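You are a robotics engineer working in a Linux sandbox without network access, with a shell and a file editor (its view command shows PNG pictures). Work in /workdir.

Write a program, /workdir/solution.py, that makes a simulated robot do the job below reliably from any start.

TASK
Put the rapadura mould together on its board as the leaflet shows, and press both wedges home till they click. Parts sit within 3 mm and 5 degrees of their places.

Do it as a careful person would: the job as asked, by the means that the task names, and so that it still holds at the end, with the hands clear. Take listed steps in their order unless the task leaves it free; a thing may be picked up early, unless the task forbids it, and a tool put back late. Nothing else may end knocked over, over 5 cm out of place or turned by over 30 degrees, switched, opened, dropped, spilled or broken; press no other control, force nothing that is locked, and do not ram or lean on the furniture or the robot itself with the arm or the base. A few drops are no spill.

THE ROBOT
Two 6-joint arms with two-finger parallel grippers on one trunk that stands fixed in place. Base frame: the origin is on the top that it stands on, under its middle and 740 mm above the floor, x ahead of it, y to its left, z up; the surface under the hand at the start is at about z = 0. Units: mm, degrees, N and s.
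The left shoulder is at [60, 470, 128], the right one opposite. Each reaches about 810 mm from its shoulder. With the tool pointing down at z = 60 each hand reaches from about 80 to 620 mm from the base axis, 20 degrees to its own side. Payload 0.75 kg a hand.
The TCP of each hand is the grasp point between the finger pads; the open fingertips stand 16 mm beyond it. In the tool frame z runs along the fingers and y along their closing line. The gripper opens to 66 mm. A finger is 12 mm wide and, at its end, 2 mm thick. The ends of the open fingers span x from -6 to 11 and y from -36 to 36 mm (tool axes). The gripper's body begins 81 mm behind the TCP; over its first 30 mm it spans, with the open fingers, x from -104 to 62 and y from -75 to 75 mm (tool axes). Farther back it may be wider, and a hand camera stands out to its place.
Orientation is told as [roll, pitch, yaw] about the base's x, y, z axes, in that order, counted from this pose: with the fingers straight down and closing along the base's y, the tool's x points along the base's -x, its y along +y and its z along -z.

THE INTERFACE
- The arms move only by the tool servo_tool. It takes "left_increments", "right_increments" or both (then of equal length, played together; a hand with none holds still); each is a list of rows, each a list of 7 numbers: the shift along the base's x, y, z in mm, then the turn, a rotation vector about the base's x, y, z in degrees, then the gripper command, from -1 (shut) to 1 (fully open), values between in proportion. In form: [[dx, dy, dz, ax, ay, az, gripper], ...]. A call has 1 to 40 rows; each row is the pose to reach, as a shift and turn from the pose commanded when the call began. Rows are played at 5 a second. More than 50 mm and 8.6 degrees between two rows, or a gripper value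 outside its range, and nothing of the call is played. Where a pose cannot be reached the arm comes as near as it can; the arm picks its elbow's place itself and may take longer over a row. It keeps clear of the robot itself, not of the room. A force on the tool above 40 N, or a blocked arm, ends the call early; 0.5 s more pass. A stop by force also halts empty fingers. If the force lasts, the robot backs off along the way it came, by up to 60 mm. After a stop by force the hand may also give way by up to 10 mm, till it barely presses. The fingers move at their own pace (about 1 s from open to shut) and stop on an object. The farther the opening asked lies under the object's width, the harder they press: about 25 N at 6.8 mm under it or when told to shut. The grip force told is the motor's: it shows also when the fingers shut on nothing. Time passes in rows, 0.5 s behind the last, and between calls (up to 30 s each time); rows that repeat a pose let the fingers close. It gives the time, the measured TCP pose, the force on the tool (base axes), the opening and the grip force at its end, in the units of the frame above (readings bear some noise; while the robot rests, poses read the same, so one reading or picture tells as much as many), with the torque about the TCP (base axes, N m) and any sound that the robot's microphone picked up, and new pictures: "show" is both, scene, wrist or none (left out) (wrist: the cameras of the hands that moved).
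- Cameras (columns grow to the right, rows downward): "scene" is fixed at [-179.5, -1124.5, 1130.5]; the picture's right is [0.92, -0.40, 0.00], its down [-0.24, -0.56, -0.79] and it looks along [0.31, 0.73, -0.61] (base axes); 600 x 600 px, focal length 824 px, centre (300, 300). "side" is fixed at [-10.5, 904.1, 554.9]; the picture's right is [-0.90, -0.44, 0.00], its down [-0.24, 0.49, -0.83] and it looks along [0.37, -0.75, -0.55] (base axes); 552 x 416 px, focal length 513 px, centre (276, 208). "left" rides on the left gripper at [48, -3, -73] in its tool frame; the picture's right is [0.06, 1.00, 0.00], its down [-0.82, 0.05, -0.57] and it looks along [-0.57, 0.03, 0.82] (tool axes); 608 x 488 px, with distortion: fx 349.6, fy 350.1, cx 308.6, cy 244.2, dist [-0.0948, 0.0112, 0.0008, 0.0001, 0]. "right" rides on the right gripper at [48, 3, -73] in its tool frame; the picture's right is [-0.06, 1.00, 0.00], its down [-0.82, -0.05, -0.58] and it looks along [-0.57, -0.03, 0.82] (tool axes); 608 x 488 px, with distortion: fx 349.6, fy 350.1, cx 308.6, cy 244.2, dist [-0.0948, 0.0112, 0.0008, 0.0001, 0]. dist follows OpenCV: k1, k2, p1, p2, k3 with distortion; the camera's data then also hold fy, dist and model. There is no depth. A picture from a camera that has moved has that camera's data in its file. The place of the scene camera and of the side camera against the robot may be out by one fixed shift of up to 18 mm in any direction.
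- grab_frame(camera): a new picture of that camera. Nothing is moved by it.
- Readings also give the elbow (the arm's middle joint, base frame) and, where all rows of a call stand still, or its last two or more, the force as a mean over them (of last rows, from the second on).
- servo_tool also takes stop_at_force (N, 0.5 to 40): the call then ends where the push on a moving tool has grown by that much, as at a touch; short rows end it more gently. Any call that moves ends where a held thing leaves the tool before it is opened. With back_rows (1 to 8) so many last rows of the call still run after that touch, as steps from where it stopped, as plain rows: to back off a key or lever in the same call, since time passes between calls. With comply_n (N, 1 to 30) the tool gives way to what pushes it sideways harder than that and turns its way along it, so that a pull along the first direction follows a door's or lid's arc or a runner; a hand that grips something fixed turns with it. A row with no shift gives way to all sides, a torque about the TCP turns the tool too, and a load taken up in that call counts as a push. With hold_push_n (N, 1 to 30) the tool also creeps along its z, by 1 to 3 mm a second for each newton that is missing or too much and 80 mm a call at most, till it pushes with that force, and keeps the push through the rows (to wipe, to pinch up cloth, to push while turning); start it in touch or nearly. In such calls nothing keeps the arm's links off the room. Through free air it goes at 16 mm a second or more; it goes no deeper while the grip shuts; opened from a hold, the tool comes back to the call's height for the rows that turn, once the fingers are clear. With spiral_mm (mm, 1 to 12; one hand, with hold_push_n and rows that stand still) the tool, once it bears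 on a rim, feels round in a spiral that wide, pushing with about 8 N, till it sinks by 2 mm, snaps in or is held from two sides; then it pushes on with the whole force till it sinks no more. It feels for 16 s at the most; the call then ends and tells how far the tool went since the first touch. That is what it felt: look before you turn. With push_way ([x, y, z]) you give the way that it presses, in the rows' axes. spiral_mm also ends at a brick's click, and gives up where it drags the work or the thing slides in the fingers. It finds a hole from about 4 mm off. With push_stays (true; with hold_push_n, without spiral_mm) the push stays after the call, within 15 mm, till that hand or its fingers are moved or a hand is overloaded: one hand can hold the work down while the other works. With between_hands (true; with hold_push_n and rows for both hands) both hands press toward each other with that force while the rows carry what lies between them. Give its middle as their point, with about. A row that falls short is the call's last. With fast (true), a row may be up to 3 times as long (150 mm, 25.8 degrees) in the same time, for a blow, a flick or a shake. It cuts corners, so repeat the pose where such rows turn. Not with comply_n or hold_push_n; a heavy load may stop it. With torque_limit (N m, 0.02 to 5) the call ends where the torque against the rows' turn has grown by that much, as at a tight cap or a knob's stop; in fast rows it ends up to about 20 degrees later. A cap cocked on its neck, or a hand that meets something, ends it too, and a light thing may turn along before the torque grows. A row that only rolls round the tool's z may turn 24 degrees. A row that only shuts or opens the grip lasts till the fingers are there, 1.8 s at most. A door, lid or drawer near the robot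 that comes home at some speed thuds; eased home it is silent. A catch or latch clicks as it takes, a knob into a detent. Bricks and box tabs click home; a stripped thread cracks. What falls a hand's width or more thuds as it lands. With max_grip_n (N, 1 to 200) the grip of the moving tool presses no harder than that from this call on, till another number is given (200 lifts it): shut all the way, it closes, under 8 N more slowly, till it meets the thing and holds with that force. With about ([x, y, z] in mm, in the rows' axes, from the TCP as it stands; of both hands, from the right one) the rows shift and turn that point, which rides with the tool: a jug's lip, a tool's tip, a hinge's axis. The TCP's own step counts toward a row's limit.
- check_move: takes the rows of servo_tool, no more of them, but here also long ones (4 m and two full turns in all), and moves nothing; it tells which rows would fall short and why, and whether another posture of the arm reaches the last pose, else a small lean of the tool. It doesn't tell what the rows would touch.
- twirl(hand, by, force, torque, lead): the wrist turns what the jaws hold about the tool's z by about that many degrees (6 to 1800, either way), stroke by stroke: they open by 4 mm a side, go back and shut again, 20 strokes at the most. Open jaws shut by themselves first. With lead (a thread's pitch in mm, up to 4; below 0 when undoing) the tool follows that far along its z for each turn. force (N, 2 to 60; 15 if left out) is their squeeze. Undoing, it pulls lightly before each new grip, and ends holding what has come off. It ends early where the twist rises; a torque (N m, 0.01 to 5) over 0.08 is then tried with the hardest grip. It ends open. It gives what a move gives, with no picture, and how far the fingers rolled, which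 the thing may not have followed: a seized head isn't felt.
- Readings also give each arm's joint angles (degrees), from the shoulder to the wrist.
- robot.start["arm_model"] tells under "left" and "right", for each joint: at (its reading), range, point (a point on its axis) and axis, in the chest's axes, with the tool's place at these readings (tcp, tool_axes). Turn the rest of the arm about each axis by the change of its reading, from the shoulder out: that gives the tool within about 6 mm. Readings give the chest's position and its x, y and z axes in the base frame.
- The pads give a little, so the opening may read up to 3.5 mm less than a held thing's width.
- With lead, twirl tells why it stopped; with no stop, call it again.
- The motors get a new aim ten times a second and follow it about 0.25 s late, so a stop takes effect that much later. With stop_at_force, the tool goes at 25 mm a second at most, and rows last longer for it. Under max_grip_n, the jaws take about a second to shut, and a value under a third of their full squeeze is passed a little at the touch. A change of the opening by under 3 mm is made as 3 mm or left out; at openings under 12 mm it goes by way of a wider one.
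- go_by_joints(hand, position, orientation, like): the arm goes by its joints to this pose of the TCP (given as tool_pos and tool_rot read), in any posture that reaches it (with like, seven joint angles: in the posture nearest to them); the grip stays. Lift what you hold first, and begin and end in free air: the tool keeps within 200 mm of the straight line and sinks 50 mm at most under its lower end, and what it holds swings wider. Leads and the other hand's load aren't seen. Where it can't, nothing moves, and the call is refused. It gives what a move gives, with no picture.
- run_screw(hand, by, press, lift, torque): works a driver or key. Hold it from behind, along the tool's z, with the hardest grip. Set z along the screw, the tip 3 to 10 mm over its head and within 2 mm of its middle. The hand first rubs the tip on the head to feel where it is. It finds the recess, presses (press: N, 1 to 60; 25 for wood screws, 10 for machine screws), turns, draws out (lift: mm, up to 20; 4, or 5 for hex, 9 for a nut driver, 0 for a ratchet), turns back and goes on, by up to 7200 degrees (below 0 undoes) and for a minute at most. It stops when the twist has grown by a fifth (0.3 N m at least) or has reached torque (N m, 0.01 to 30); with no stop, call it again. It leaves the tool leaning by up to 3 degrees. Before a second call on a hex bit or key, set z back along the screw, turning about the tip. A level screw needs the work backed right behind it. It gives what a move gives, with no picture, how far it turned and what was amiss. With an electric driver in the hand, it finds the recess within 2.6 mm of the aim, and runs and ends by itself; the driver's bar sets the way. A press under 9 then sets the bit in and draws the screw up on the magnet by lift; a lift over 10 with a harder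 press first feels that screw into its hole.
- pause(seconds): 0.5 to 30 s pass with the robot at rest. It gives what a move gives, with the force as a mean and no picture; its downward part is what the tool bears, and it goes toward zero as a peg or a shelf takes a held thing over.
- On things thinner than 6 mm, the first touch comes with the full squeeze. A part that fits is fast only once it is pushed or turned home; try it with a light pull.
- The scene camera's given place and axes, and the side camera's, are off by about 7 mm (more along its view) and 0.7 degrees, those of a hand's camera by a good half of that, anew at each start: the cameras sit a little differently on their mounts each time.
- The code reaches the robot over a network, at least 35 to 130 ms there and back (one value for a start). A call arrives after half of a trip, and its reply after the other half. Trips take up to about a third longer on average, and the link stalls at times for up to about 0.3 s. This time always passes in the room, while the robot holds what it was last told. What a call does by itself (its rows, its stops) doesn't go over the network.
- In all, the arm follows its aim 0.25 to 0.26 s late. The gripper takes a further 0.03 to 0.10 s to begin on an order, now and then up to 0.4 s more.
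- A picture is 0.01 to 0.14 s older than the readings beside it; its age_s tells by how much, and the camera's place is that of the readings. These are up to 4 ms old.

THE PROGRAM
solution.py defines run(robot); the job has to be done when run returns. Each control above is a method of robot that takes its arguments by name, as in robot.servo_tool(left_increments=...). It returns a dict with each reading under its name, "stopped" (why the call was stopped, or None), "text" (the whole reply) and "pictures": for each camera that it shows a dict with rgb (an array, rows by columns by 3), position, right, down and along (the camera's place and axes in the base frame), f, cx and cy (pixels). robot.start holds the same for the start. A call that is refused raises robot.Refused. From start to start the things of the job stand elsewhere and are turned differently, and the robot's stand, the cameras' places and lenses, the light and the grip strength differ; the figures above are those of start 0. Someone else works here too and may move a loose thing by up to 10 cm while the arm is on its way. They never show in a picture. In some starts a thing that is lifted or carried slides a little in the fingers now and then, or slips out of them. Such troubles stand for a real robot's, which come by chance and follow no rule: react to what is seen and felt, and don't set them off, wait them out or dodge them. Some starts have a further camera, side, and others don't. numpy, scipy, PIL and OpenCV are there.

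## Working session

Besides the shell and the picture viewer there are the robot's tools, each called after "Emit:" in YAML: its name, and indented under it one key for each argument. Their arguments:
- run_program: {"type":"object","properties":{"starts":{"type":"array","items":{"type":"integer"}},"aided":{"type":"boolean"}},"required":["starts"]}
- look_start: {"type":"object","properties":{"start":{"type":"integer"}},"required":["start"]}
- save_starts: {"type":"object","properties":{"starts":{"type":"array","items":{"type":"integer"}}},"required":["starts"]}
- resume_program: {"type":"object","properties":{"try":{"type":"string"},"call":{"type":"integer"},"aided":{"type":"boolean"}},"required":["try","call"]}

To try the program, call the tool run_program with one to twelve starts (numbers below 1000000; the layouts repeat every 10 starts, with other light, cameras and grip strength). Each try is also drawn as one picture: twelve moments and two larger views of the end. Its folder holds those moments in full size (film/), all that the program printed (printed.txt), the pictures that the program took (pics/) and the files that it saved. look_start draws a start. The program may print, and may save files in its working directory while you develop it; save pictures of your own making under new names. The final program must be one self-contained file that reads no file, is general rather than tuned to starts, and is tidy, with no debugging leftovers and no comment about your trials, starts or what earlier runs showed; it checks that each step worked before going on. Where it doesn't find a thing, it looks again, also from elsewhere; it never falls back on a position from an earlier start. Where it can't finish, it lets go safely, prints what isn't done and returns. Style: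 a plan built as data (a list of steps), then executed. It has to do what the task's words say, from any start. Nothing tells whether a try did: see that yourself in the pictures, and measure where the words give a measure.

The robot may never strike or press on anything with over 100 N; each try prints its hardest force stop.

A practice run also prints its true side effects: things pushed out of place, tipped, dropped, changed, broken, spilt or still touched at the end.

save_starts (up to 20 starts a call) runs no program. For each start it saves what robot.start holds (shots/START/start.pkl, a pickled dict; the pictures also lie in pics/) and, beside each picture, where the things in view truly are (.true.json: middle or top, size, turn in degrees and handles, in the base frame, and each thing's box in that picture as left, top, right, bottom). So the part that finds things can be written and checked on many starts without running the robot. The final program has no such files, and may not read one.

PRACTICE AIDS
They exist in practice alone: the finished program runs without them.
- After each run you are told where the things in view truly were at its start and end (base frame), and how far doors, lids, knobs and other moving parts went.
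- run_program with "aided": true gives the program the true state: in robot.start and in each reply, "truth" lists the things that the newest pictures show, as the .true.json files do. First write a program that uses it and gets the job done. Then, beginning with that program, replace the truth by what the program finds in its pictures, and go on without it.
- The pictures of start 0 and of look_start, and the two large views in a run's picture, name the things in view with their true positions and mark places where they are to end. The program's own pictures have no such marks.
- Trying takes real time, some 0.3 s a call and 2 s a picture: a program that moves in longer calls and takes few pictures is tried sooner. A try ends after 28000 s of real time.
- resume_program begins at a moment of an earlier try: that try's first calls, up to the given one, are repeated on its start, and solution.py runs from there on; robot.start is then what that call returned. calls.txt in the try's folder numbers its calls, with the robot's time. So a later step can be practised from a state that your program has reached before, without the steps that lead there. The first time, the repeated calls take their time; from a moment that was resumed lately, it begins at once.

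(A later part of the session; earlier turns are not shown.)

View /workdir/v/m.png

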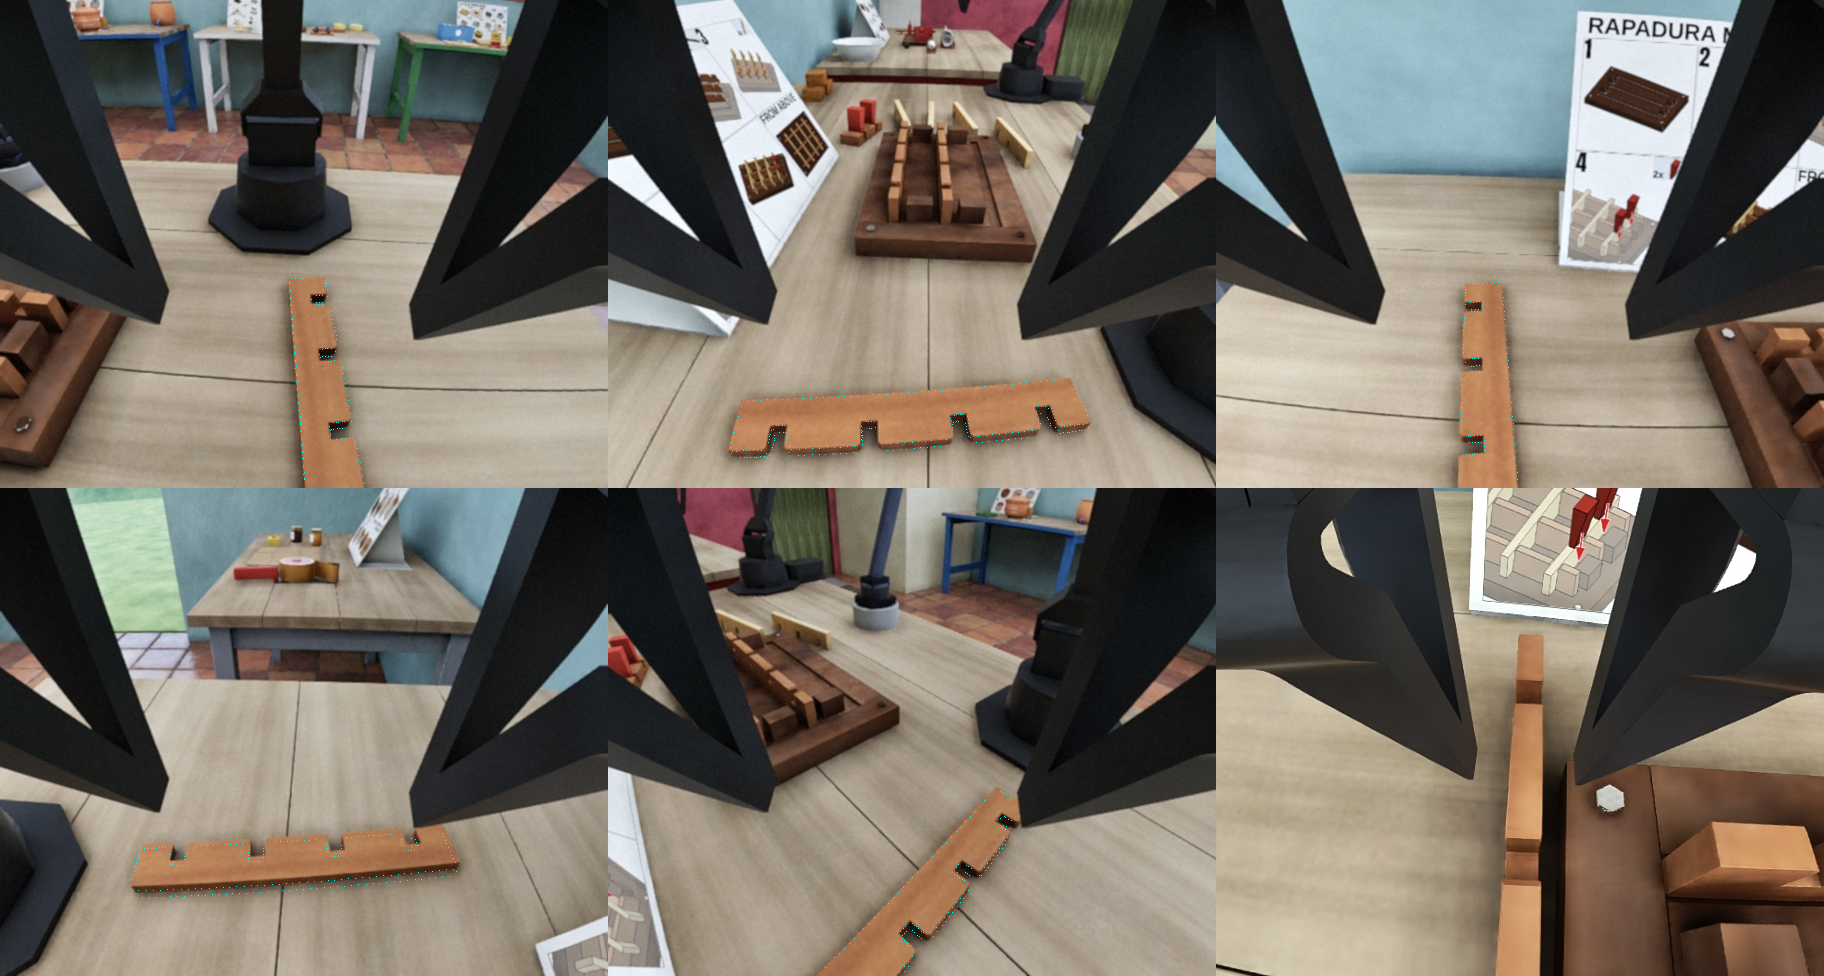

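```bash
cd /workdir; cp -r src src_ctx9; wc -l src/*.py; cat build.sh; cat src/p6_grasp.py
```

```text
    35 src/logger.py
    93 src/p1_geometry.py
   130 src/p2_shapes.py
   207 src/p2_vision.py
   297 src/p3_arm.py
    59 src/p4_estimate.py
   303 src/p5_scene.py
   108 src/p5b_fallen.py
   249 src/p6_grasp.py
   526 src/p7_job.py
     6 src/stub_est.py
    12 src/x_check.py
    25 src/x_drop.py
    17 src/x_drop2.py
    21 src/x_drop3.py
    11 src/x_fric.py
    18 src/x_survey.py
    33 src/x_tooth.py
  2150 total
#!/bin/bash
cd /workdir; cat src/p1_geometry.py src/p2_shapes.py src/p2_vision.py src/p3_arm.py src/p4_estimate.py src/p5_scene.py src/p5b_fallen.py src/p6_grasp.py src/p7_job.py > solution.py
if [ "$1" = final ]; then python3 dev/strip.py; else if [ -n "$1" ]; then cat src/$1.py >> solution.py; fi; cat src/logger.py >> solution.py; fi
python3 -c "import solution"
# ---------------------------------------------------------------- grasps

def finger_points(opening):
    return np.array([(x, side * (opening / 2 + y), FINGERTIP - up) for up in np.arange(0, 70, 4.0) for side in (1, -1)
                     for x in np.linspace(-4 - 0.35 * up, 9 + 0.2 * up, 4) for y in (0, 2 + 0.46 * up)])


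# Points on the hand camera and on the gripper's body, in tool axes.
BODY_POINTS = np.array([(x, y, z) for x, z in ((40, -72), (65, -61), (78, -80)) for y in range(-24, 25, 8)]
                       + [(x, y, -81) for x in np.linspace(-104, 62, 18) for y in np.linspace(-75, 75, 16)])


def clearance(points, prisms):
    return min([points[:, 2].min()] + [prism.distance(points) for prism in prisms])


def crowding(tool, points, prisms, room=8):
    """A cost that grows as points of the hand come near the table or the prisms."""
    return max(room - clearance(apply(tool, points), prisms), 0) ** 2 / 4


@dataclass(eq=False)
class Grasp:
    """A way to hold a part: the tool's pose in the part's axes before and after the fingers shut.

    `roll` is the angle between the two, and `play` how much wider than the part the fingers open.
    `seats` tells whether the part can be put in while it is held so.
    """
    open_pose: np.ndarray
    shut_pose: np.ndarray
    roll: float
    width: float
    play: float
    cost: float
    seats: bool

    @property
    def opening(self):
        return self.width + self.play + abs(self.roll) / 2


def grasps_at(pads, width, leans, rolls=(0,), back=0, play=13, cost=0, seats=False):
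    """Grasps that come down along the z of the frame `pads`, and shut along its y."""
    to_tool = DOWN @ pose(-PADS - (0, 0, back))
    for flip, lean, roll in product((0, 180), leans, rolls):
        leaning = pads @ placed(yaw=flip, pitch=-lean)
        yield Grasp(leaning @ placed(roll=roll) @ to_tool, leaning @ to_tool, roll, width, play,
                    cost + (lean / 12) ** 2 + abs(roll), seats)


def slat_grasps(shape, top_offsets, solid_offsets, slot_middles, slot_height):
    """From the top and the foot across the slat's thickness; from either face across its height, or a tooth."""
    thickness, height = shape.size[1:]
    for x in top_offsets:
        yield from grasps_at(placed(x, 0, height / 2 + 6.7), thickness, (0, 8, -8, 15, -15, 22, -22, 28, -28),
                             (0, 7, -7, 13, -13), play=16, cost=abs(x) / 10, seats=True)
    for x, roll in product(solid_offsets, (180, 90, -90)):
        yield from grasps_at(placed(x, 0, height / 2, roll=roll), thickness if roll == 180 else height,
                             (0, 15, -15, 28, -28), back=4.5, cost=abs(x) / 25)
    for (first, second), roll in product(pairwise(slot_middles), (90, -90)):
        yield from grasps_at(placed((first + second) / 2, 0, slot_height, roll=roll) @ placed(yaw=90),
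                             abs(second - first) - 2 * HALF_SLOT, (0, 15, -15), back=4.5, play=7,
                             cost=3 + abs(first + second) / 50)


def wedge_grasps():
    """At either end: across the wedge's width from all round, across its thickness from either side."""
    for grasp in grasps_at(placed(6, 0, 48), WEDGE.size[1], (-25, -15, -32, -40, -46, 0, 15, 25, 32, 40),
                           play=16, seats=True):
        camera_misses_slanted_face = grasp.shut_pose[0, 0] < 0
        grasp.cost += 5 * camera_misses_slanted_face
        yield grasp
    for z, thickness in ((14, 11.8), (48, 18.5)):
        middle = placed(thickness / 2, 0, z, pitch=5.6)
        for pitch in range(0, 360, 45):
            yield from grasps_at(middle @ placed(pitch=pitch), WEDGE.size[1], (0, 15, -15), (0, 10, -10),
                                 back=4.5, cost=1)
        for roll in (90, -90):
            yield from grasps_at(middle @ placed(roll=roll) @ placed(yaw=90), thickness, (0, 15, -15, 30, -30), cost=1)


GRASPS = {shape: sorted(found, key=lambda grasp: grasp.cost) for shape, found in (
    (LONG, slat_grasps(LONG, (0, 15, -15, 55, -55, 70, -70), (0, 70, -70), NOTCHES, 36)),
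    (CROSS, slat_grasps(CROSS, (33, -33, 45, -45, 60, -60), (33, -33, 46, -46), GROOVES, 5)),
    (WEDGE, wedge_grasps()))}
LIFT, MEETING_POINT = 45, (320, 0, 200)


class Planner:
    """Chooses grasps, places on the table, and how the hands pass a fallen part between them."""
    EASY, FAIR, HOPELESS, HANDOVER = 11, 30, 80, 15

    def __init__(self, scene):
        self.scene = scene

    @staticmethod
    def taking_cost(arm, part, grasp, obstacles):
        tool = part.place @ grasp.open_pose
        if tool[2, 2] > -0.6 or not arm.can_use(tool, LIFT):
            return np.inf
        tilt = np.degrees(np.arcsin(abs((part.place @ grasp.shut_pose)[2, 1])))
        fingers = crowding(tool, finger_points(grasp.opening), obstacles, 8 if part.stands else 5)
        if fingers > 5 and not part.stands:
            return np.inf
        return grasp.cost + (tilt / 15) ** 2 + max(fingers, crowding(tool, BODY_POINTS, obstacles))

    @staticmethod
    def placing_cost(arm, start, there, lift, width, obstacles):
        """The cost of bringing the tool from `start` to `there`, where it lets go `lift` higher at the most."""
        effort = arm.effort(start, there)
        if effort == np.inf:
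            return effort
        return (effort + crowding(there, BODY_POINTS, obstacles)
                + 10 * crowding(shifted(there, z=lift), finger_points(width), obstacles, 1.5))

    def choose(self, arm, parts, goals, lift=0):
        """The cost of the best way for one hand to bring a part to a goal, that part, the grasp and the goal."""
        best = self.HOPELESS, None, None, None
        for part in parts:
            obstacles = self.scene.obstacles(without=part)
            for grasp in GRASPS[part.shape]:
                if not grasp.seats or grasp.cost >= best[0]:
                    continue
                taking = self.taking_cost(arm, part, grasp, obstacles)
                for goal in goals if taking < best[0] else ():
                    cost = taking + self.placing_cost(arm, part.place @ grasp.open_pose, goal @ grasp.shut_pose,
                                                      lift, grasp.width, obstacles)
                    if cost < best[0]:
                        best = cost, part, grasp, goal
        return best

    def within_reach(self, arm, part):
        return any(self.taking_cost(arm, part, grasp, []) < self.EASY for grasp in GRASPS[part.shape] if grasp.seats)

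    def free_spots(self, shape, ideal, without=None):
        """Both ways to stand a part on the table, clear of all else and near the ideal place."""
        obstacles = self.scene.obstacles(without)

        def cost(spot):
            room = min(prism.distance(Part(shape, spot).spine) for prism in obstacles)
            return norm(spot[:2, 3] - ideal) / 20 + max(40 - room, 0)

        steps = range(-90, 91, 15)
        spots = (placed(ideal[0] + x, ideal[1] + y, 0, yaw) for x, y, yaw in product(steps, steps, (0, 90)))
        spot = min(spots, key=cost)
        return [spot, spot @ placed(yaw=180)]

    def resting_place(self, arm):
        """A free place for the held part, on that of its sides which is turned away from the hand."""
        shape, turns = arm.held, Rotation.create_group("O").as_matrix()
        spot = self.free_spots(shape, (330, 420) if arm.side == "left" else (300, -300))[0]
        places = [spot @ pose(rotation=axes) for axes in turns if shape is WEDGE or abs(axes[0, 0]) > 0.5]
        places = [shifted(place, z=-apply(place, shape.corners)[:, 2].min()) for place in places]
        return min(places, key=lambda place: min(arm.effort(arm.tool, place @ inv(arm.hold)), 15)
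                   + 40 * (place @ inv(arm.hold))[2, 2])

    def way_out(self, part, first):
        """The points through which shut fingertips slide a lying part into the open.

        They push it from behind if they find room there, and else draw it along under them.
        """
        obstacles = self.scene.obstacles(without=part)
        points = np.vstack([part.spine, apply(part.place, part.shape.outline)]) * (1, 1, 0) + (0, 0, 10)

        def room(shift):
            return min(prism.distance(points + shift) for prism in obstacles)

        def merit(shift):
            reach = min(arm.reach_of(pose(part.middle + shift)) for arm in self.scene.arms.values())
            return min(room(shift), 32) + min(room(shift / 2), 5) - norm(shift) / 20 - max(reach - 560, 0) / 3

        shifts = [turn((0, 0, yaw)) @ (length, 0, 0) for yaw, length in product(range(0, 360, 20), (20, 35, 50, 65))]
        shifts.sort(key=merit, reverse=True)
        for shift in shifts[:14]:
            way = shift / norm(shift)
            line = np.array([*part.middle[:2], 4]) - np.outer(np.arange(0, 200, 2), way)
            contact, behind = (next(point for point in line if part.prisms[0].distance([point]) > gap)
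                               for gap in (4, 14))
            grazes = norm(contact - behind) > 17
            if not grazes and self.touching(behind, first)[0] < self.FAIR:
                return [behind, contact + shift]
        solid = part.shape.middle + (0, 0, 9 * (part.shape is CROSS))
        face = np.argmax(np.abs(part.place[2, :3]) / part.shape.size)
        solid[face] += np.sign(part.place[2, face]) * part.shape.size[face] / 2
        top = apply(part.place, solid)
        return [top, top - (0, 0, 6), np.array([*(top + shifts[0])[:2], 6])]

    def touching(self, point, first):
        """The cost, the arm and the pose with which shut fingertips best come down on the point."""
        obstacles, points = self.scene.obstacles(), np.vstack([finger_points(0), BODY_POINTS])
        tools = [hand(*point, yaw, lean) @ pose((-PADS[0], 0, -FINGERTIP))
                 for yaw, lean in product(range(0, 360, 30), (0, 12, -12, 24, -24, 34, -34))]
        costs = [100 * (1 + tool[2, 2]) + 4 * crowding(shifted(tool, z=4), points, obstacles, 4) for tool in tools]
        choices = [(cost + arm.effort(arm.tool, tool) + (arm is not first), arm, tool)
                   for arm in self.scene.arms.values() for cost, tool in zip(costs, tools) if cost < self.HOPELESS]
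        return min(choices, key=lambda choice: choice[0], default=(np.inf, None, None))

    def meeting(self, shape, giver, held_at, width, grasp):
        """The part's pose in which the other hand best takes it by the grasp, or None where it cannot."""
        taker, offered = self.scene.other(giver), grasp.shut_pose
        if held_at[:3, 2] @ offered[:3, 2] > 0.45 or norm(apply(held_at, PADS) - apply(offered, PADS)) < 25:
            return None
        outline = apply(inv(held_at) @ offered, gripper(round(grasp.opening)).outline)
        gaps = [prism.distance(outline) for prism in gripper(round(width + 14)).prisms]
        if min(gaps[:8]) < 10 or min(gaps[8:]) < 20:
            return None
        to_left = (offered - held_at)[:3, 2] * (1 if giver.side == "left" else -1)
        level = pose(rotation=Rotation.align_vectors([(0, 1, 0)], [to_left])[0].as_matrix())
        best, least = None, np.inf
        for yaw, pitch in product((0, 25, -25), range(0, 360, 20)):
            place = placed(*MEETING_POINT, yaw, pitch) @ level @ pose(-(held_at + offered)[:3, 3] / 2)
            tools = place @ held_at, place @ offered, place @ offered @ placed(z=-100)
            slope = abs(place[2, 0]) * (shape is not WEDGE)
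            if slope > 0.5 or max(tool[2, 2] for tool in tools) > 0.1:
                continue
            postures = [arm.joints_for(tool, margin=3) for arm, tool in zip((giver, taker, taker), tools)]
            if all(joints is not None for joints in postures):
                cost = 3 * slope + sum((joints[3] / 90) ** 2 + (joints[5] / 150) ** 2 for joints in postures[:2])
                best, least = (place, cost) if cost < least else (best, least)
        return best

    def onward(self, shape, giver, grasp, handovers, finals):
        """The grasps by which the part is passed on so many times, to end in one of the final ones; or None."""
        if not handovers:
            return []
        for offered in finals if handovers == 1 else GRASPS[shape]:
            if not offered.roll and self.meeting(shape, giver, grasp.shut_pose, grasp.width, offered) is not None:
                rest = self.onward(shape, self.scene.other(giver), offered, handovers - 1, finals)
                if rest is not None:
                    return [offered] + rest
        return None

    def relay(self, arm, part, goals, lift):
        """The hand that takes the part, and the grasps, one a hand in turn, after which `arm` can put it in."""
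        obstacles, all_grasps = self.scene.obstacles(without=part), GRASPS[part.shape]
        ends = {grasp: grasp.cost + min(self.placing_cost(arm, DOWN, goal @ grasp.shut_pose, lift, grasp.width,
                                                          obstacles) for goal in goals)
                for grasp in all_grasps if grasp.seats and not grasp.roll}
        finals = sorted((grasp for grasp in ends if ends[grasp] < self.FAIR / 2), key=ends.get)
        starts = {(first, grasp, handovers): self.taking_cost(first, part, grasp, obstacles) + self.HANDOVER * handovers
                  for first, handovers in ((self.scene.other(arm), 1), (arm, 2)) for grasp in all_grasps}
        for first, grasp, handovers in sorted(starts, key=starts.get)[:20]:
            if starts[first, grasp, handovers] < self.HOPELESS:
                rest = self.onward(part.shape, first, grasp, handovers, finals)
                if rest:
                    return first, [grasp] + rest
        return None, []
```

```bash
cd /workdir; cat src/p7_job.py
```

```text
# ---------------------------------------------------------------- handling parts

PARKED = {"left": hand(260, 420, 240), "right": hand(260, -400, 240)}
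SAFE_HEIGHT, HOVER = 145, 4.5
CARRY_HEIGHTS = {LONG: 100, CROSS: 120, WEDGE: 105}


def upward(tool):
    """The steepest way along which open fingers slide off what they hold."""
    way = np.cross(tool[:3, 1], np.cross((0, 0, 1), tool[:3, 1]))
    return way / norm(way)


class Hands:
    """Moves the hands about, and takes, passes on and releases parts."""

    def __init__(self, scene, planner):
        self.scene, self.planner = scene, planner

    @staticmethod
    def is_parked(arm):
        return norm(difference(PARKED[arm.side], arm.tool)) < 30

    def park(self, arm):
        if not self.is_parked(arm):
            arm.move(arm.raised(arm.tool, SAFE_HEIGHT), PARKED[arm.side], step=42)

    def travel(self, arm, goal, opening=Arm.FULL_OPENING):
        """Takes the empty hand over all parts to the goal, with the other hand out of the way."""
        self.park(self.scene.other(arm))
        arm.ask_opening(opening)
        arm.move(arm.raised(arm.tool, SAFE_HEIGHT), arm.raised(goal, SAFE_HEIGHT), goal, step=42)

    def view(self, arm, goal):
        self.travel(arm, goal)
        self.scene.look(arm)

    def look_at(self, first, point, bearing, distance):
        """Looks at the point from one side, with either hand. The arm that did it, or None."""
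        for arm in (first, self.scene.other(first)):
            goal = arm.facing(point, bearing, distance, 32)
            outline = gripper(Arm.FULL_OPENING).outline
            if goal is not None and clearance(apply(goal, outline), self.scene.obstacles()) > 15:
                self.view(arm, goal)
                return arm
        return None

    def close_on(self, arm, part, grasp, way):
        """Lines the open hand up with the part, goes in against `way`, and shuts the fingers on it."""
        def tool_at(lift):
            return shifted(part.place @ grasp.open_pose, *(lift * way))

        for lift in (LIFT, 32, 32, 32):
            arm.settle(tool_at(lift), 1.5)
            self.scene.look(arm)
            if not self.scene.confirm(arm, part, lift == LIFT):
                self.scene.doubt(part)
                raise Trouble(f"the {part.shape.name} is not where it was")
            miss = difference(tool_at(lift), arm.tool)
            print('   take', lift, miss)  # dev
            if norm(np.cross(miss[:3], way)) < 2.5 and norm(miss[3:]) < 6:
                break
        arm.play = min(grasp.play + 1, 14)
        arm.move(tool_at(0), step=6)
        arm.settle(tool_at(0), 1.2)
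        miss = PADS - apply(inv(arm.tool) @ part.place @ grasp.open_pose, PADS)
        arm.grip(0)
        print('   gripped', arm.opening, miss)  # dev
        if abs(arm.opening - grasp.width) > 4:
            self.scene.doubt(part)
            raise Trouble(f"the fingers did not shut on the {part.shape.name}")
        arm.held = part.shape
        arm.hold = arm.first_seating = arm.last_seating = shifted(inv(grasp.shut_pose), *miss * (-1, 0, -1))

    def take(self, arm, part, grasp):
        way = upward(part.place @ grasp.shut_pose)
        self.travel(arm, shifted(part.place @ grasp.open_pose, *(LIFT * way)), grasp.opening)
        self.close_on(arm, part, grasp, way)
        self.scene.loose.remove(part)
        self.scene.pockets += part.pocket
        arm.move(shifted(arm.tool, z=20), step=7)
        self.lift(arm)

    def hand_over(self, giver, grasp):
        """Passes the held part to the other hand, which takes it by the grasp."""
        taker = self.scene.other(giver)
        place = self.planner.meeting(giver.held, giver, inv(giver.hold), giver.opening, grasp)
        if place is None:
            raise Trouble(f"the {giver.held.name} cannot be passed on as it is held")
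        self.park(taker)
        giver.move(giver.raised(giver.tool, MEETING_POINT[2]), place @ inv(giver.hold), step=25)
        self.scene.look(giver)
        part = Part(giver.held, giver.tool @ giver.hold)
        tool = part.place @ grasp.open_pose
        taker.ask_opening(grasp.opening)
        taker.move(tool @ placed(z=-100), tool @ placed(z=-LIFT), step=30)
        self.close_on(taker, part, grasp, -tool[:3, 2])
        self.let_go(giver)
        self.park(giver)
        self.scene.look(taker)

    @staticmethod
    def lift(arm):
        """Raises the held part till it clears all others."""
        rise = max(CARRY_HEIGHTS[arm.held] - arm.lowest(arm.tool), 0)
        arm.move(arm.raised(arm.tool, arm.tool[2, 3] + min(rise, 25)), arm.raised(arm.tool, arm.tool[2, 3] + rise),
                 step=20)

    def carry(self, arm, goal):
        """Brings the held part over the goal, keeping it away from the leaflet behind the board."""
        self.park(self.scene.other(arm))
        place, tool = arm.tool @ arm.hold, goal @ inv(arm.hold)
        back = shifted(arm.tool, x=min(self.scene.board[0, 3] + 30 - place[0, 3], 0))
        over = arm.raised(tool, tool[2, 3] + CARRY_HEIGHTS[arm.held] - goal[2, 3])
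        arm.move(arm.raised(back, 0), arm.raised(over, back[2, 3]), over, step=25)
        self.scene.look(arm)

    def set_down(self, arm, spot):
        self.carry(arm, spot)
        arm.settle(shifted(spot, z=10) @ inv(arm.hold), 1.5)
        arm.go(shifted(spot, z=-4) @ inv(arm.hold), step=3, touching=True)
        part = Part(arm.held, shifted(spot, *(arm.tool @ arm.hold - spot)[:2, 3]))
        self.scene.loose.append(part)
        self.let_go(arm)
        return part

    @staticmethod
    def let_go(arm):
        """Opens the fingers and draws them off: upward near the table, backward in the air."""
        arm.held = None
        arm.relax()
        arm.grip(min(arm.opening + arm.play, arm.FULL_OPENING))
        way = 35 * upward(arm.tool) if arm.tool[2, 3] < SAFE_HEIGHT else -70 * arm.tool[:3, 2]
        clear = arm.raised(shifted(arm.tool, *way), 0)
        if arm.joints_for(clear) is not None:
            arm.move(clear, step=10)
        arm.grip(arm.FULL_OPENING)

    def poise(self, first, point):
        """Brings the shut fingertips of either hand just over the point. That arm, and its pose at the touch."""
        cost, arm, tool = self.planner.touching(point, first)
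        if cost > Planner.HOPELESS:
            raise Trouble(f"no fingertip gets at {point.round()}")
        self.travel(arm, shifted(tool, z=25), 0)
        self.scene.look(arm)
        arm.settle(shifted(tool, z=8), 1.2)
        return arm, tool

    def press(self, first, point):
        arm, tool = self.poise(first, point)
        arm.push(20)
        arm.move(shifted(tool, z=25), step=10)

    def slide_clear(self, first, part):
        """Slides a lying part away from what it lies against."""
        points = self.planner.way_out(part, first)
        print('  slide', part.middle, np.array(points))  # dev
        arm, tool = self.poise(first, points[0])
        arm.go(*(shifted(tool, *(point - points[0])) for point in points), step=4, touching=True)
        arm.move(shifted(arm.tool, z=35), step=10)
        part.place = shifted(part.place, *(points[-1] - points[0])[:2])
        self.scene.doubt(part)


class Placing:
    """The held part on its way into a seat."""

    def __init__(self, scene, arm, seat):
        self.scene, self.arm, self.seat, self.watcher = scene, arm, seat, None
        costs = [Planner.placing_cost(arm, arm.tool, scene.board @ place @ inv(arm.hold), seat.release,
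                                      seat.shape.size[1], scene.obstacles()) for place in seat.places]
        self.place = seat.places[np.argmin(costs)]
        if min(costs) == np.inf:
            raise Trouble(f"the {seat.shape.name} cannot be brought to its seat as it is held")

    def goal(self, lift=0, along=0):
        return self.scene.board @ self.place @ placed(along, 0, lift)

    def tool_at(self, lift, along=0):
        return self.goal(lift, along) @ inv(self.arm.hold)

    def offsets(self, along=0, tool=None):
        """How far each corner of the part's foot is from its place."""
        foot, tool = self.seat.shape.foot, self.arm.tool if tool is None else tool
        return apply(inv(self.goal(0, along)) @ tool @ self.arm.hold, foot) - foot

    def miss(self, along, tool=None):
        """The sideways error, as a share of what the seat forgives."""
        return norm(self.offsets(along, tool)[:, :2] / self.seat.slack, axis=1).max()

    def off(self):  # dev
        return nudge_of(inv(self.goal()) @ self.arm.tool @ self.arm.hold)  # dev

    def post_watcher(self):
        """Has the free hand look on from the side, from where a slat's slide in the fingers shows best."""
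        other = self.scene.other(self.arm)
        goal = other.facing(self.goal(self.seat.entry + 20)[:3, 3], -90, 285, 55)
        if goal is not None:
            other.ask_opening(other.FULL_OPENING)
            other.move(shifted(goal, y=-60), goal, step=42)
            self.watcher = other
            self.scene.watch(other)

    def look(self):
        self.scene.look(self.arm)
        if self.watcher:
            self.scene.watch(self.watcher)

    def line_up(self, along=0):
        """Brings the part just above the mould, till the picture shows it in line with its seat."""
        for _ in range(5):
            self.arm.settle(self.tool_at(self.seat.entry + 7, along), 1)
            self.look()
            print('   line up', round(self.miss(along), 2), self.off())  # dev
            if self.miss(along) < 1.5:
                return
        if self.miss(along) > 4:
            raise Trouble(f"the {self.seat.shape.name} does not come in line with its seat")

    def hover(self, along):
        """Brings the part a little above where the fit gets tight, so that a push takes it there."""
        arm = self.arm
        for _ in range(5):
            arm.go(arm.dipped(self.tool_at(self.seat.gate, along), -HOVER), step=4, touching=True)
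            print('   hover', along, round(self.miss(along, arm.dipped(arm.tool, self.offsets()[:, 2].mean() - self.seat.gate)), 2), self.off(), arm.force)  # dev
            if self.miss(along, arm.dipped(arm.tool, self.offsets()[:, 2].mean() - self.seat.gate)) < 1:
                break

    def ease_in(self):
        """Lowers a slat; where it stands on an edge, lifts it and tries a little further along."""
        arm, gate = self.arm, self.seat.gate
        if self.seat.shape is CROSS:
            self.post_watcher()
        self.line_up()
        along = 0
        for blind_try in (1, -1, 2, -2, 3, -3, 0, 0):
            self.hover(along)
            arm.push(max(self.offsets()[:, 2].mean() - gate, HOVER) + 7.5)
            self.look()
            print('   peck ', along, self.off(), arm.force, self.offsets()[:, 2].max().round(1))  # dev
            heights = self.offsets()[:, 2]
            if heights.max() < gate - 2:
                break
            caught_at_one_end = self.seat.shape is LONG and np.ptp(heights) > 3
            along = along - 0.9 * np.sign(LONG.foot[heights.argmax(), 0]) if caught_at_one_end else blind_try
        else:
            raise Trouble(f"the {self.seat.shape.name} does not go into its seat")
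        mould = self.scene.mould.moved(self.scene.board)
        for lift in np.arange(0, gate - 7.5):
            if clearance(apply(self.tool_at(lift), finger_points(arm.opening)), mould) > 1.5:
                arm.go(self.tool_at(lift - 1.5, self.offsets()[:, 0].mean()), step=3, touching=True)
                print('   down', lift, self.off(), arm.force)  # dev
                break

    def drive_in(self):
        """Lowers a wedge along its ramp and presses it. Where it doesn't click, lifts it and tries again."""
        for along in (1.8, 3, 0.5):
            self.line_up(2.5)
            self.arm.go(self.tool_at(20, 2), step=4, touching=True)
            self.hover(along)
            self.arm.push(*range(12, 41, 4))
            if self.arm.clicked:
                break


# ---------------------------------------------------------------- the job

SEATS = ([Seat(LONG, placed(0, y, GROOVE_FLOOR), 5, 5, (0.7, 1.0), "left") for y in GROOVES]
         + [Seat(CROSS, placed(x, 0, BOARD_TOP, 90), 36, 17.5, (0.6, 1.2), "left") for x in (-35, 35, 105, -105)]
         + [Seat(WEDGE, placed(111.5, y, BOARD_TOP), 36, 0, (1.0, 1.2), "right") for y in (-33, 33)])
VIEWS = {LONG: ("left", [hand(330, 450, 300, 0, 20), hand(380, 440, 300, -90, 20),
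                         hand(380, 560, 300, -90, 20), hand(260, 380, 300, 0, 15)]),
         CROSS: ("right", [hand(330, -220, 280, 90, 15), hand(200, -160, 280, 90, 10),
                           hand(220, -130, 280, 0, 10), hand(380, -170, 250, 0, 10)]),
         WEDGE: ("right", [hand(420, -130, 230), hand(470, -220, 230, 80),
                           hand(400, -60, 190, -30), hand(380, -250, 250, 0, 10)])}
TABLE_SPOTS = ((340, 150), (400, -120), (380, 440), (180, -80), (180, 300), (350, -350))
WITHIN_BOTH_REACHES = (290, -80)
MOST_HEIGHT = 2.5


class Job:
    """The actions of the plan's steps. Each may be called again after it raised Trouble."""

    def __init__(self, robot):
        self.scene = Scene(robot)
        self.planner = Planner(self.scene)
        self.hands = Hands(self.scene, self.planner)
        self.left, self.right = self.scene.arms.values()

    def find_board(self):
        for goal in (hand(360, 300, 230, -90), hand(300, 170, 280), hand(380, 250, 300, -90, 10)):
            self.hands.view(self.left, goal)
            if self.scene.find_board(self.left):
                break
        else:
            raise Trouble("the board is not to be seen")
        for arm, goal in ((self.left, hand(-80, 0, 140)), (self.left, hand(-20, 0, 170, 90)),
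                          (self.right, hand(200, 0, 170, 180)), (self.right, hand(150, 20, 170, 0, 15))):
            self.hands.view(arm, self.scene.board @ goal)

    def search_around(self, missed):
        """Looks from several sides at where a part was missed."""
        point, views = np.array([*missed.middle[:2], 30]), []
        for bearing in (0, 90, 180, 270, 45, 225, 135, 315):
            arm = self.hands.look_at(self.left if point[1] > 50 else self.right, point, bearing, 300)
            views += [arm.view] if arm else []
            if len(views) == 5:
                break
        if len(views) > 2:
            self.scene.spot_fallen(views, missed)

    def survey(self, shape):
        """The loose parts of a kind that may be taken next. Where some are missing, looks for them anew."""
        scene = self.scene
        wanted = sum(seat.shape is shape and seat not in scene.filled for seat in SEATS)
        if len(scene.parts(shape)) != wanted:
            scene.loose = [part for part in scene.loose if part.shape is not shape or not part.stands]
            for missed in reversed(scene.missed):
                if missed.shape is shape and len(scene.parts(shape)) < wanted:
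                    self.search_around(missed)
            side, goals = VIEWS[shape]
            for goal in goals:
                if len(scene.parts(shape)) < wanted:
                    self.hands.view(scene.arms[side], goal)
                    scene.spot(scene.arms[side], shape)
            for x, y in TABLE_SPOTS:
                if not scene.parts(shape):
                    self.search_around(Part(shape, placed(x, y)))
            print('  found', shape.name, [(*part.middle.round(), round(yaw_of(part.place))) for part in scene.parts(shape)])  # dev
        parts = scene.parts(shape)
        if not parts:
            raise Trouble(f"no loose {shape.name} is to be seen")
        if len(parts) == wanted:
            scene.missed = [missed for missed in scene.missed if missed.shape is not shape]
        urgent = [part for part in parts if not part.stands and (scene.in_the_way(part) or part.middle[2] > 30)]
        if urgent:
            return [max(urgent, key=lambda part: part.middle[2])]
        return sorted(parts, key=lambda part: not part.stands)

    def bring_near(self, parts):
        """Has the right hand stand a cross slat where the left one reaches it. False if it cannot."""
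        choices = [self.planner.choose(self.right, [part], self.planner.free_spots(CROSS, WITHIN_BOTH_REACHES, part))
                   for part in parts]
        cost, part, grasp, spot = min(choices, key=lambda choice: choice[0])
        if cost > Planner.FAIR or not self.planner.within_reach(self.left, Part(CROSS, spot)):
            return False
        print('  stage', part.middle, spot[:3, 3], yaw_of(spot), nudge_of(grasp.open_pose @ DOWN), cost)  # dev
        self.hands.take(self.right, part, grasp)
        self.hands.set_down(self.right, spot)
        return True

    def pass_to(self, arm, part, goals, seat):
        """Takes up a part that lies awkwardly, and hands it on till the arm holds it right. False if it cannot."""
        holder, grasps = self.planner.relay(arm, part, goals, seat.release)
        if holder:
            print('  relay', holder.side, part.middle, [(g.shut_pose[:3, 3].round().tolist(), g.shut_pose[:3, 2].round(1).tolist()) for g in grasps])  # dev
            self.hands.take(holder, part, grasps[0])
        for offered in grasps[1:]:
            self.hands.hand_over(holder, offered)
            holder = self.scene.other(holder)
        return holder is not None

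    def fetch(self, arm, seat):
        """Gets a part into the hand, held so that it can go into the seat."""
        goals = [self.scene.board @ place for place in seat.places]
        for rounds_left in (3, 2, 1, 0):
            parts = self.survey(seat.shape)
            cost, part, grasp, _ = self.planner.choose(arm, parts, goals, seat.release)
            if seat.shape is CROSS and cost > Planner.EASY and rounds_left == 3 and self.bring_near(parts):
                continue
            if cost > Planner.FAIR and any(self.pass_to(arm, awkward, goals, seat) for awkward in parts):
                return
            if part:
                print('  chose', part.middle, nudge_of(grasp.open_pose @ DOWN), round(cost, 1))  # dev
                self.hands.take(arm, part, grasp)
                return
            if parts[-1].stands or not rounds_left:
                self.scene.doubt(parts[-1])
            elif not self.put_aside(parts[-1]):
                self.hands.slide_clear(arm, parts[-1])
        raise Trouble(f"no {seat.shape.name} can be taken")

    def put_aside(self, part):
        """Takes a part up in any way, and lays it in the open. False if no grasp has room."""
        obstacles = self.scene.obstacles(without=part)
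        costs = {(arm, grasp): Planner.taking_cost(arm, part, grasp, obstacles)
                 for arm, grasp in product((self.left, self.right), GRASPS[part.shape])}
        arm, grasp = min(costs, key=costs.get)
        if costs[arm, grasp] > Planner.HOPELESS:
            return False
        print('  aside', arm.side, part.middle, round(costs[arm, grasp]))  # dev
        self.hands.take(arm, part, grasp)
        self.hands.set_down(arm, self.planner.resting_place(arm))
        return True

    def inspect(self, seat):
        """The part that lies in or on the seat, seen from the side, or None."""
        point = apply(self.scene.board @ seat.place, seat.shape.middle)
        across = {LONG: 180, CROSS: 90, WEDGE: -110}[seat.shape]
        for bearing, distance in ((across, 190), (across + 35, 210), (across - 35, 230), (across + 180, 230)):
            arm = self.hands.look_at(self.scene.arms[seat.side], point, bearing, distance)
            part = arm and self.scene.in_seat(arm, seat)
            if part:
                return part
        return None

    def finish(self, seat):
        """Notes whether the seat is filled: by a wedge that has clicked, or by a slat that is seen to be down."""
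        scene, is_wedge = self.scene, seat.shape is WEDGE
        scene.mark(seat, is_wedge and self.right.clicked)
        if seat in scene.filled:
            self.right.clicked = False
            return
        part = self.inspect(seat)
        if part and MOST_HEIGHT < scene.height_in(seat, part) < seat.gate - 2:
            self.hands.press(self.left, apply(part.place, (0, 0, seat.shape.high[2])))
            part = self.inspect(seat)
        if part and (is_wedge or scene.height_in(seat, part) > MOST_HEIGHT):
            scene.loose.append(part)
        elif part:
            scene.mark(seat, True)

    def fill(self, seat):
        scene, arm = self.scene, self.scene.arms[seat.side]
        for part in [part for part in scene.loose if part.shape is not seat.shape and scene.in_the_way(part)]:
            if not self.put_aside(part):
                scene.doubt(part)
                raise Trouble(f"a {part.shape.name} lies in the way")
        self.fetch(arm, seat)
        placing = Placing(scene, arm, seat)
        self.hands.carry(arm, placing.goal())
        if seat.shape is WEDGE:
            placing.drive_in()
        else:
            placing.ease_in()
        self.hands.let_go(arm)
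        self.finish(seat)
        if seat not in scene.filled:
            scene.missed.append(Part(seat.shape, scene.board @ seat.place))
            raise Trouble(f"the {seat.shape.name} is not home in its seat")

    def clear_hands(self):
        for arm in (self.left, self.right):
            self.hands.park(arm)

    def empty_hands(self):
        """Gets both hands clear of whatever they touch, and sets down what they hold."""
        for arm in sorted((self.left, self.right), key=lambda arm: bool(arm.held)):
            if arm.held:
                self.hands.lift(arm)
                self.scene.doubt(self.hands.set_down(arm, self.planner.resting_place(arm)))
            elif not self.hands.is_parked(arm):
                self.hands.let_go(arm)
            self.hands.park(arm)
            if arm.lost:
                self.scene.doubt(arm.lost)
                arm.lost = None

    def recover(self, seat):
        """After trouble: empties the hands, and finds out how the seat and the slats that lie free in theirs are."""
        scene = self.scene
        self.empty_hands()
        for other in [other for other in scene.filled if other.shape is scene.filled[-1].shape is not WEDGE]:
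            self.finish(other)
            if other not in scene.filled:
                scene.missed.append(Part(other.shape, scene.board @ other.place))
        if seat and not any(scene.in_the_way(part) for part in scene.parts(seat.shape)):
            self.finish(seat)


# ---------------------------------------------------------------- the plan

@dataclass(eq=False)
class Step:
    """A step with a seat is done as long as that seat is filled; any other, once it has run."""
    name: str
    action: callable
    arguments: tuple = ()
    seat: Seat = None


def filling_steps(shape, wording):
    seats = [seat for seat in SEATS if seat.shape is shape]
    return [Step(wording.format(number), Job.fill, (seat,), seat) for number, seat in enumerate(seats, 1)]


PLAN = [Step("find the board", Job.find_board),
        Step("find the wedges", Job.survey, (WEDGE,)),
        Step("find the cross slats", Job.survey, (CROSS,)),
        *filling_steps(LONG, "stand long slat {} in its groove"),
        *filling_steps(CROSS, "lay cross slat {} into its notches"),
        *filling_steps(WEDGE, "press wedge {} home"),
        Step("clear the hands", Job.clear_hands)]
ATTEMPTS = 6


def run(robot):
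    job, have_run, failures, upset = Job(robot), set(), Counter(), False

    def steps_left():
        return [step for step in PLAN if not (step.seat in job.scene.filled if step.seat else step in have_run)]

    while steps_left() and max(failures.values(), default=0) < ATTEMPTS:
        step = steps_left()[0]
        print('recover' if upset else step.name)  # dev
        try:
            if upset:
                job.recover(step.seat)
                upset = False
            else:
                step.action(job, *step.arguments)
                have_run.add(step)
        except (Trouble, robot.Refused) as trouble:
            print(f"{step.name}: TROUBLE {trouble}")
            failures[step] += 1
            upset = True
    if not steps_left():
        print("The mould is together, and both wedges have clicked.")
        return
    for last_step in (job.empty_hands, job.empty_hands, job.clear_hands):
        try:
            last_step()
        except (Trouble, robot.Refused) as trouble:
            print(f"letting go: {trouble}")
    print("Not done:", "; ".join(step.name for step in steps_left()))
```

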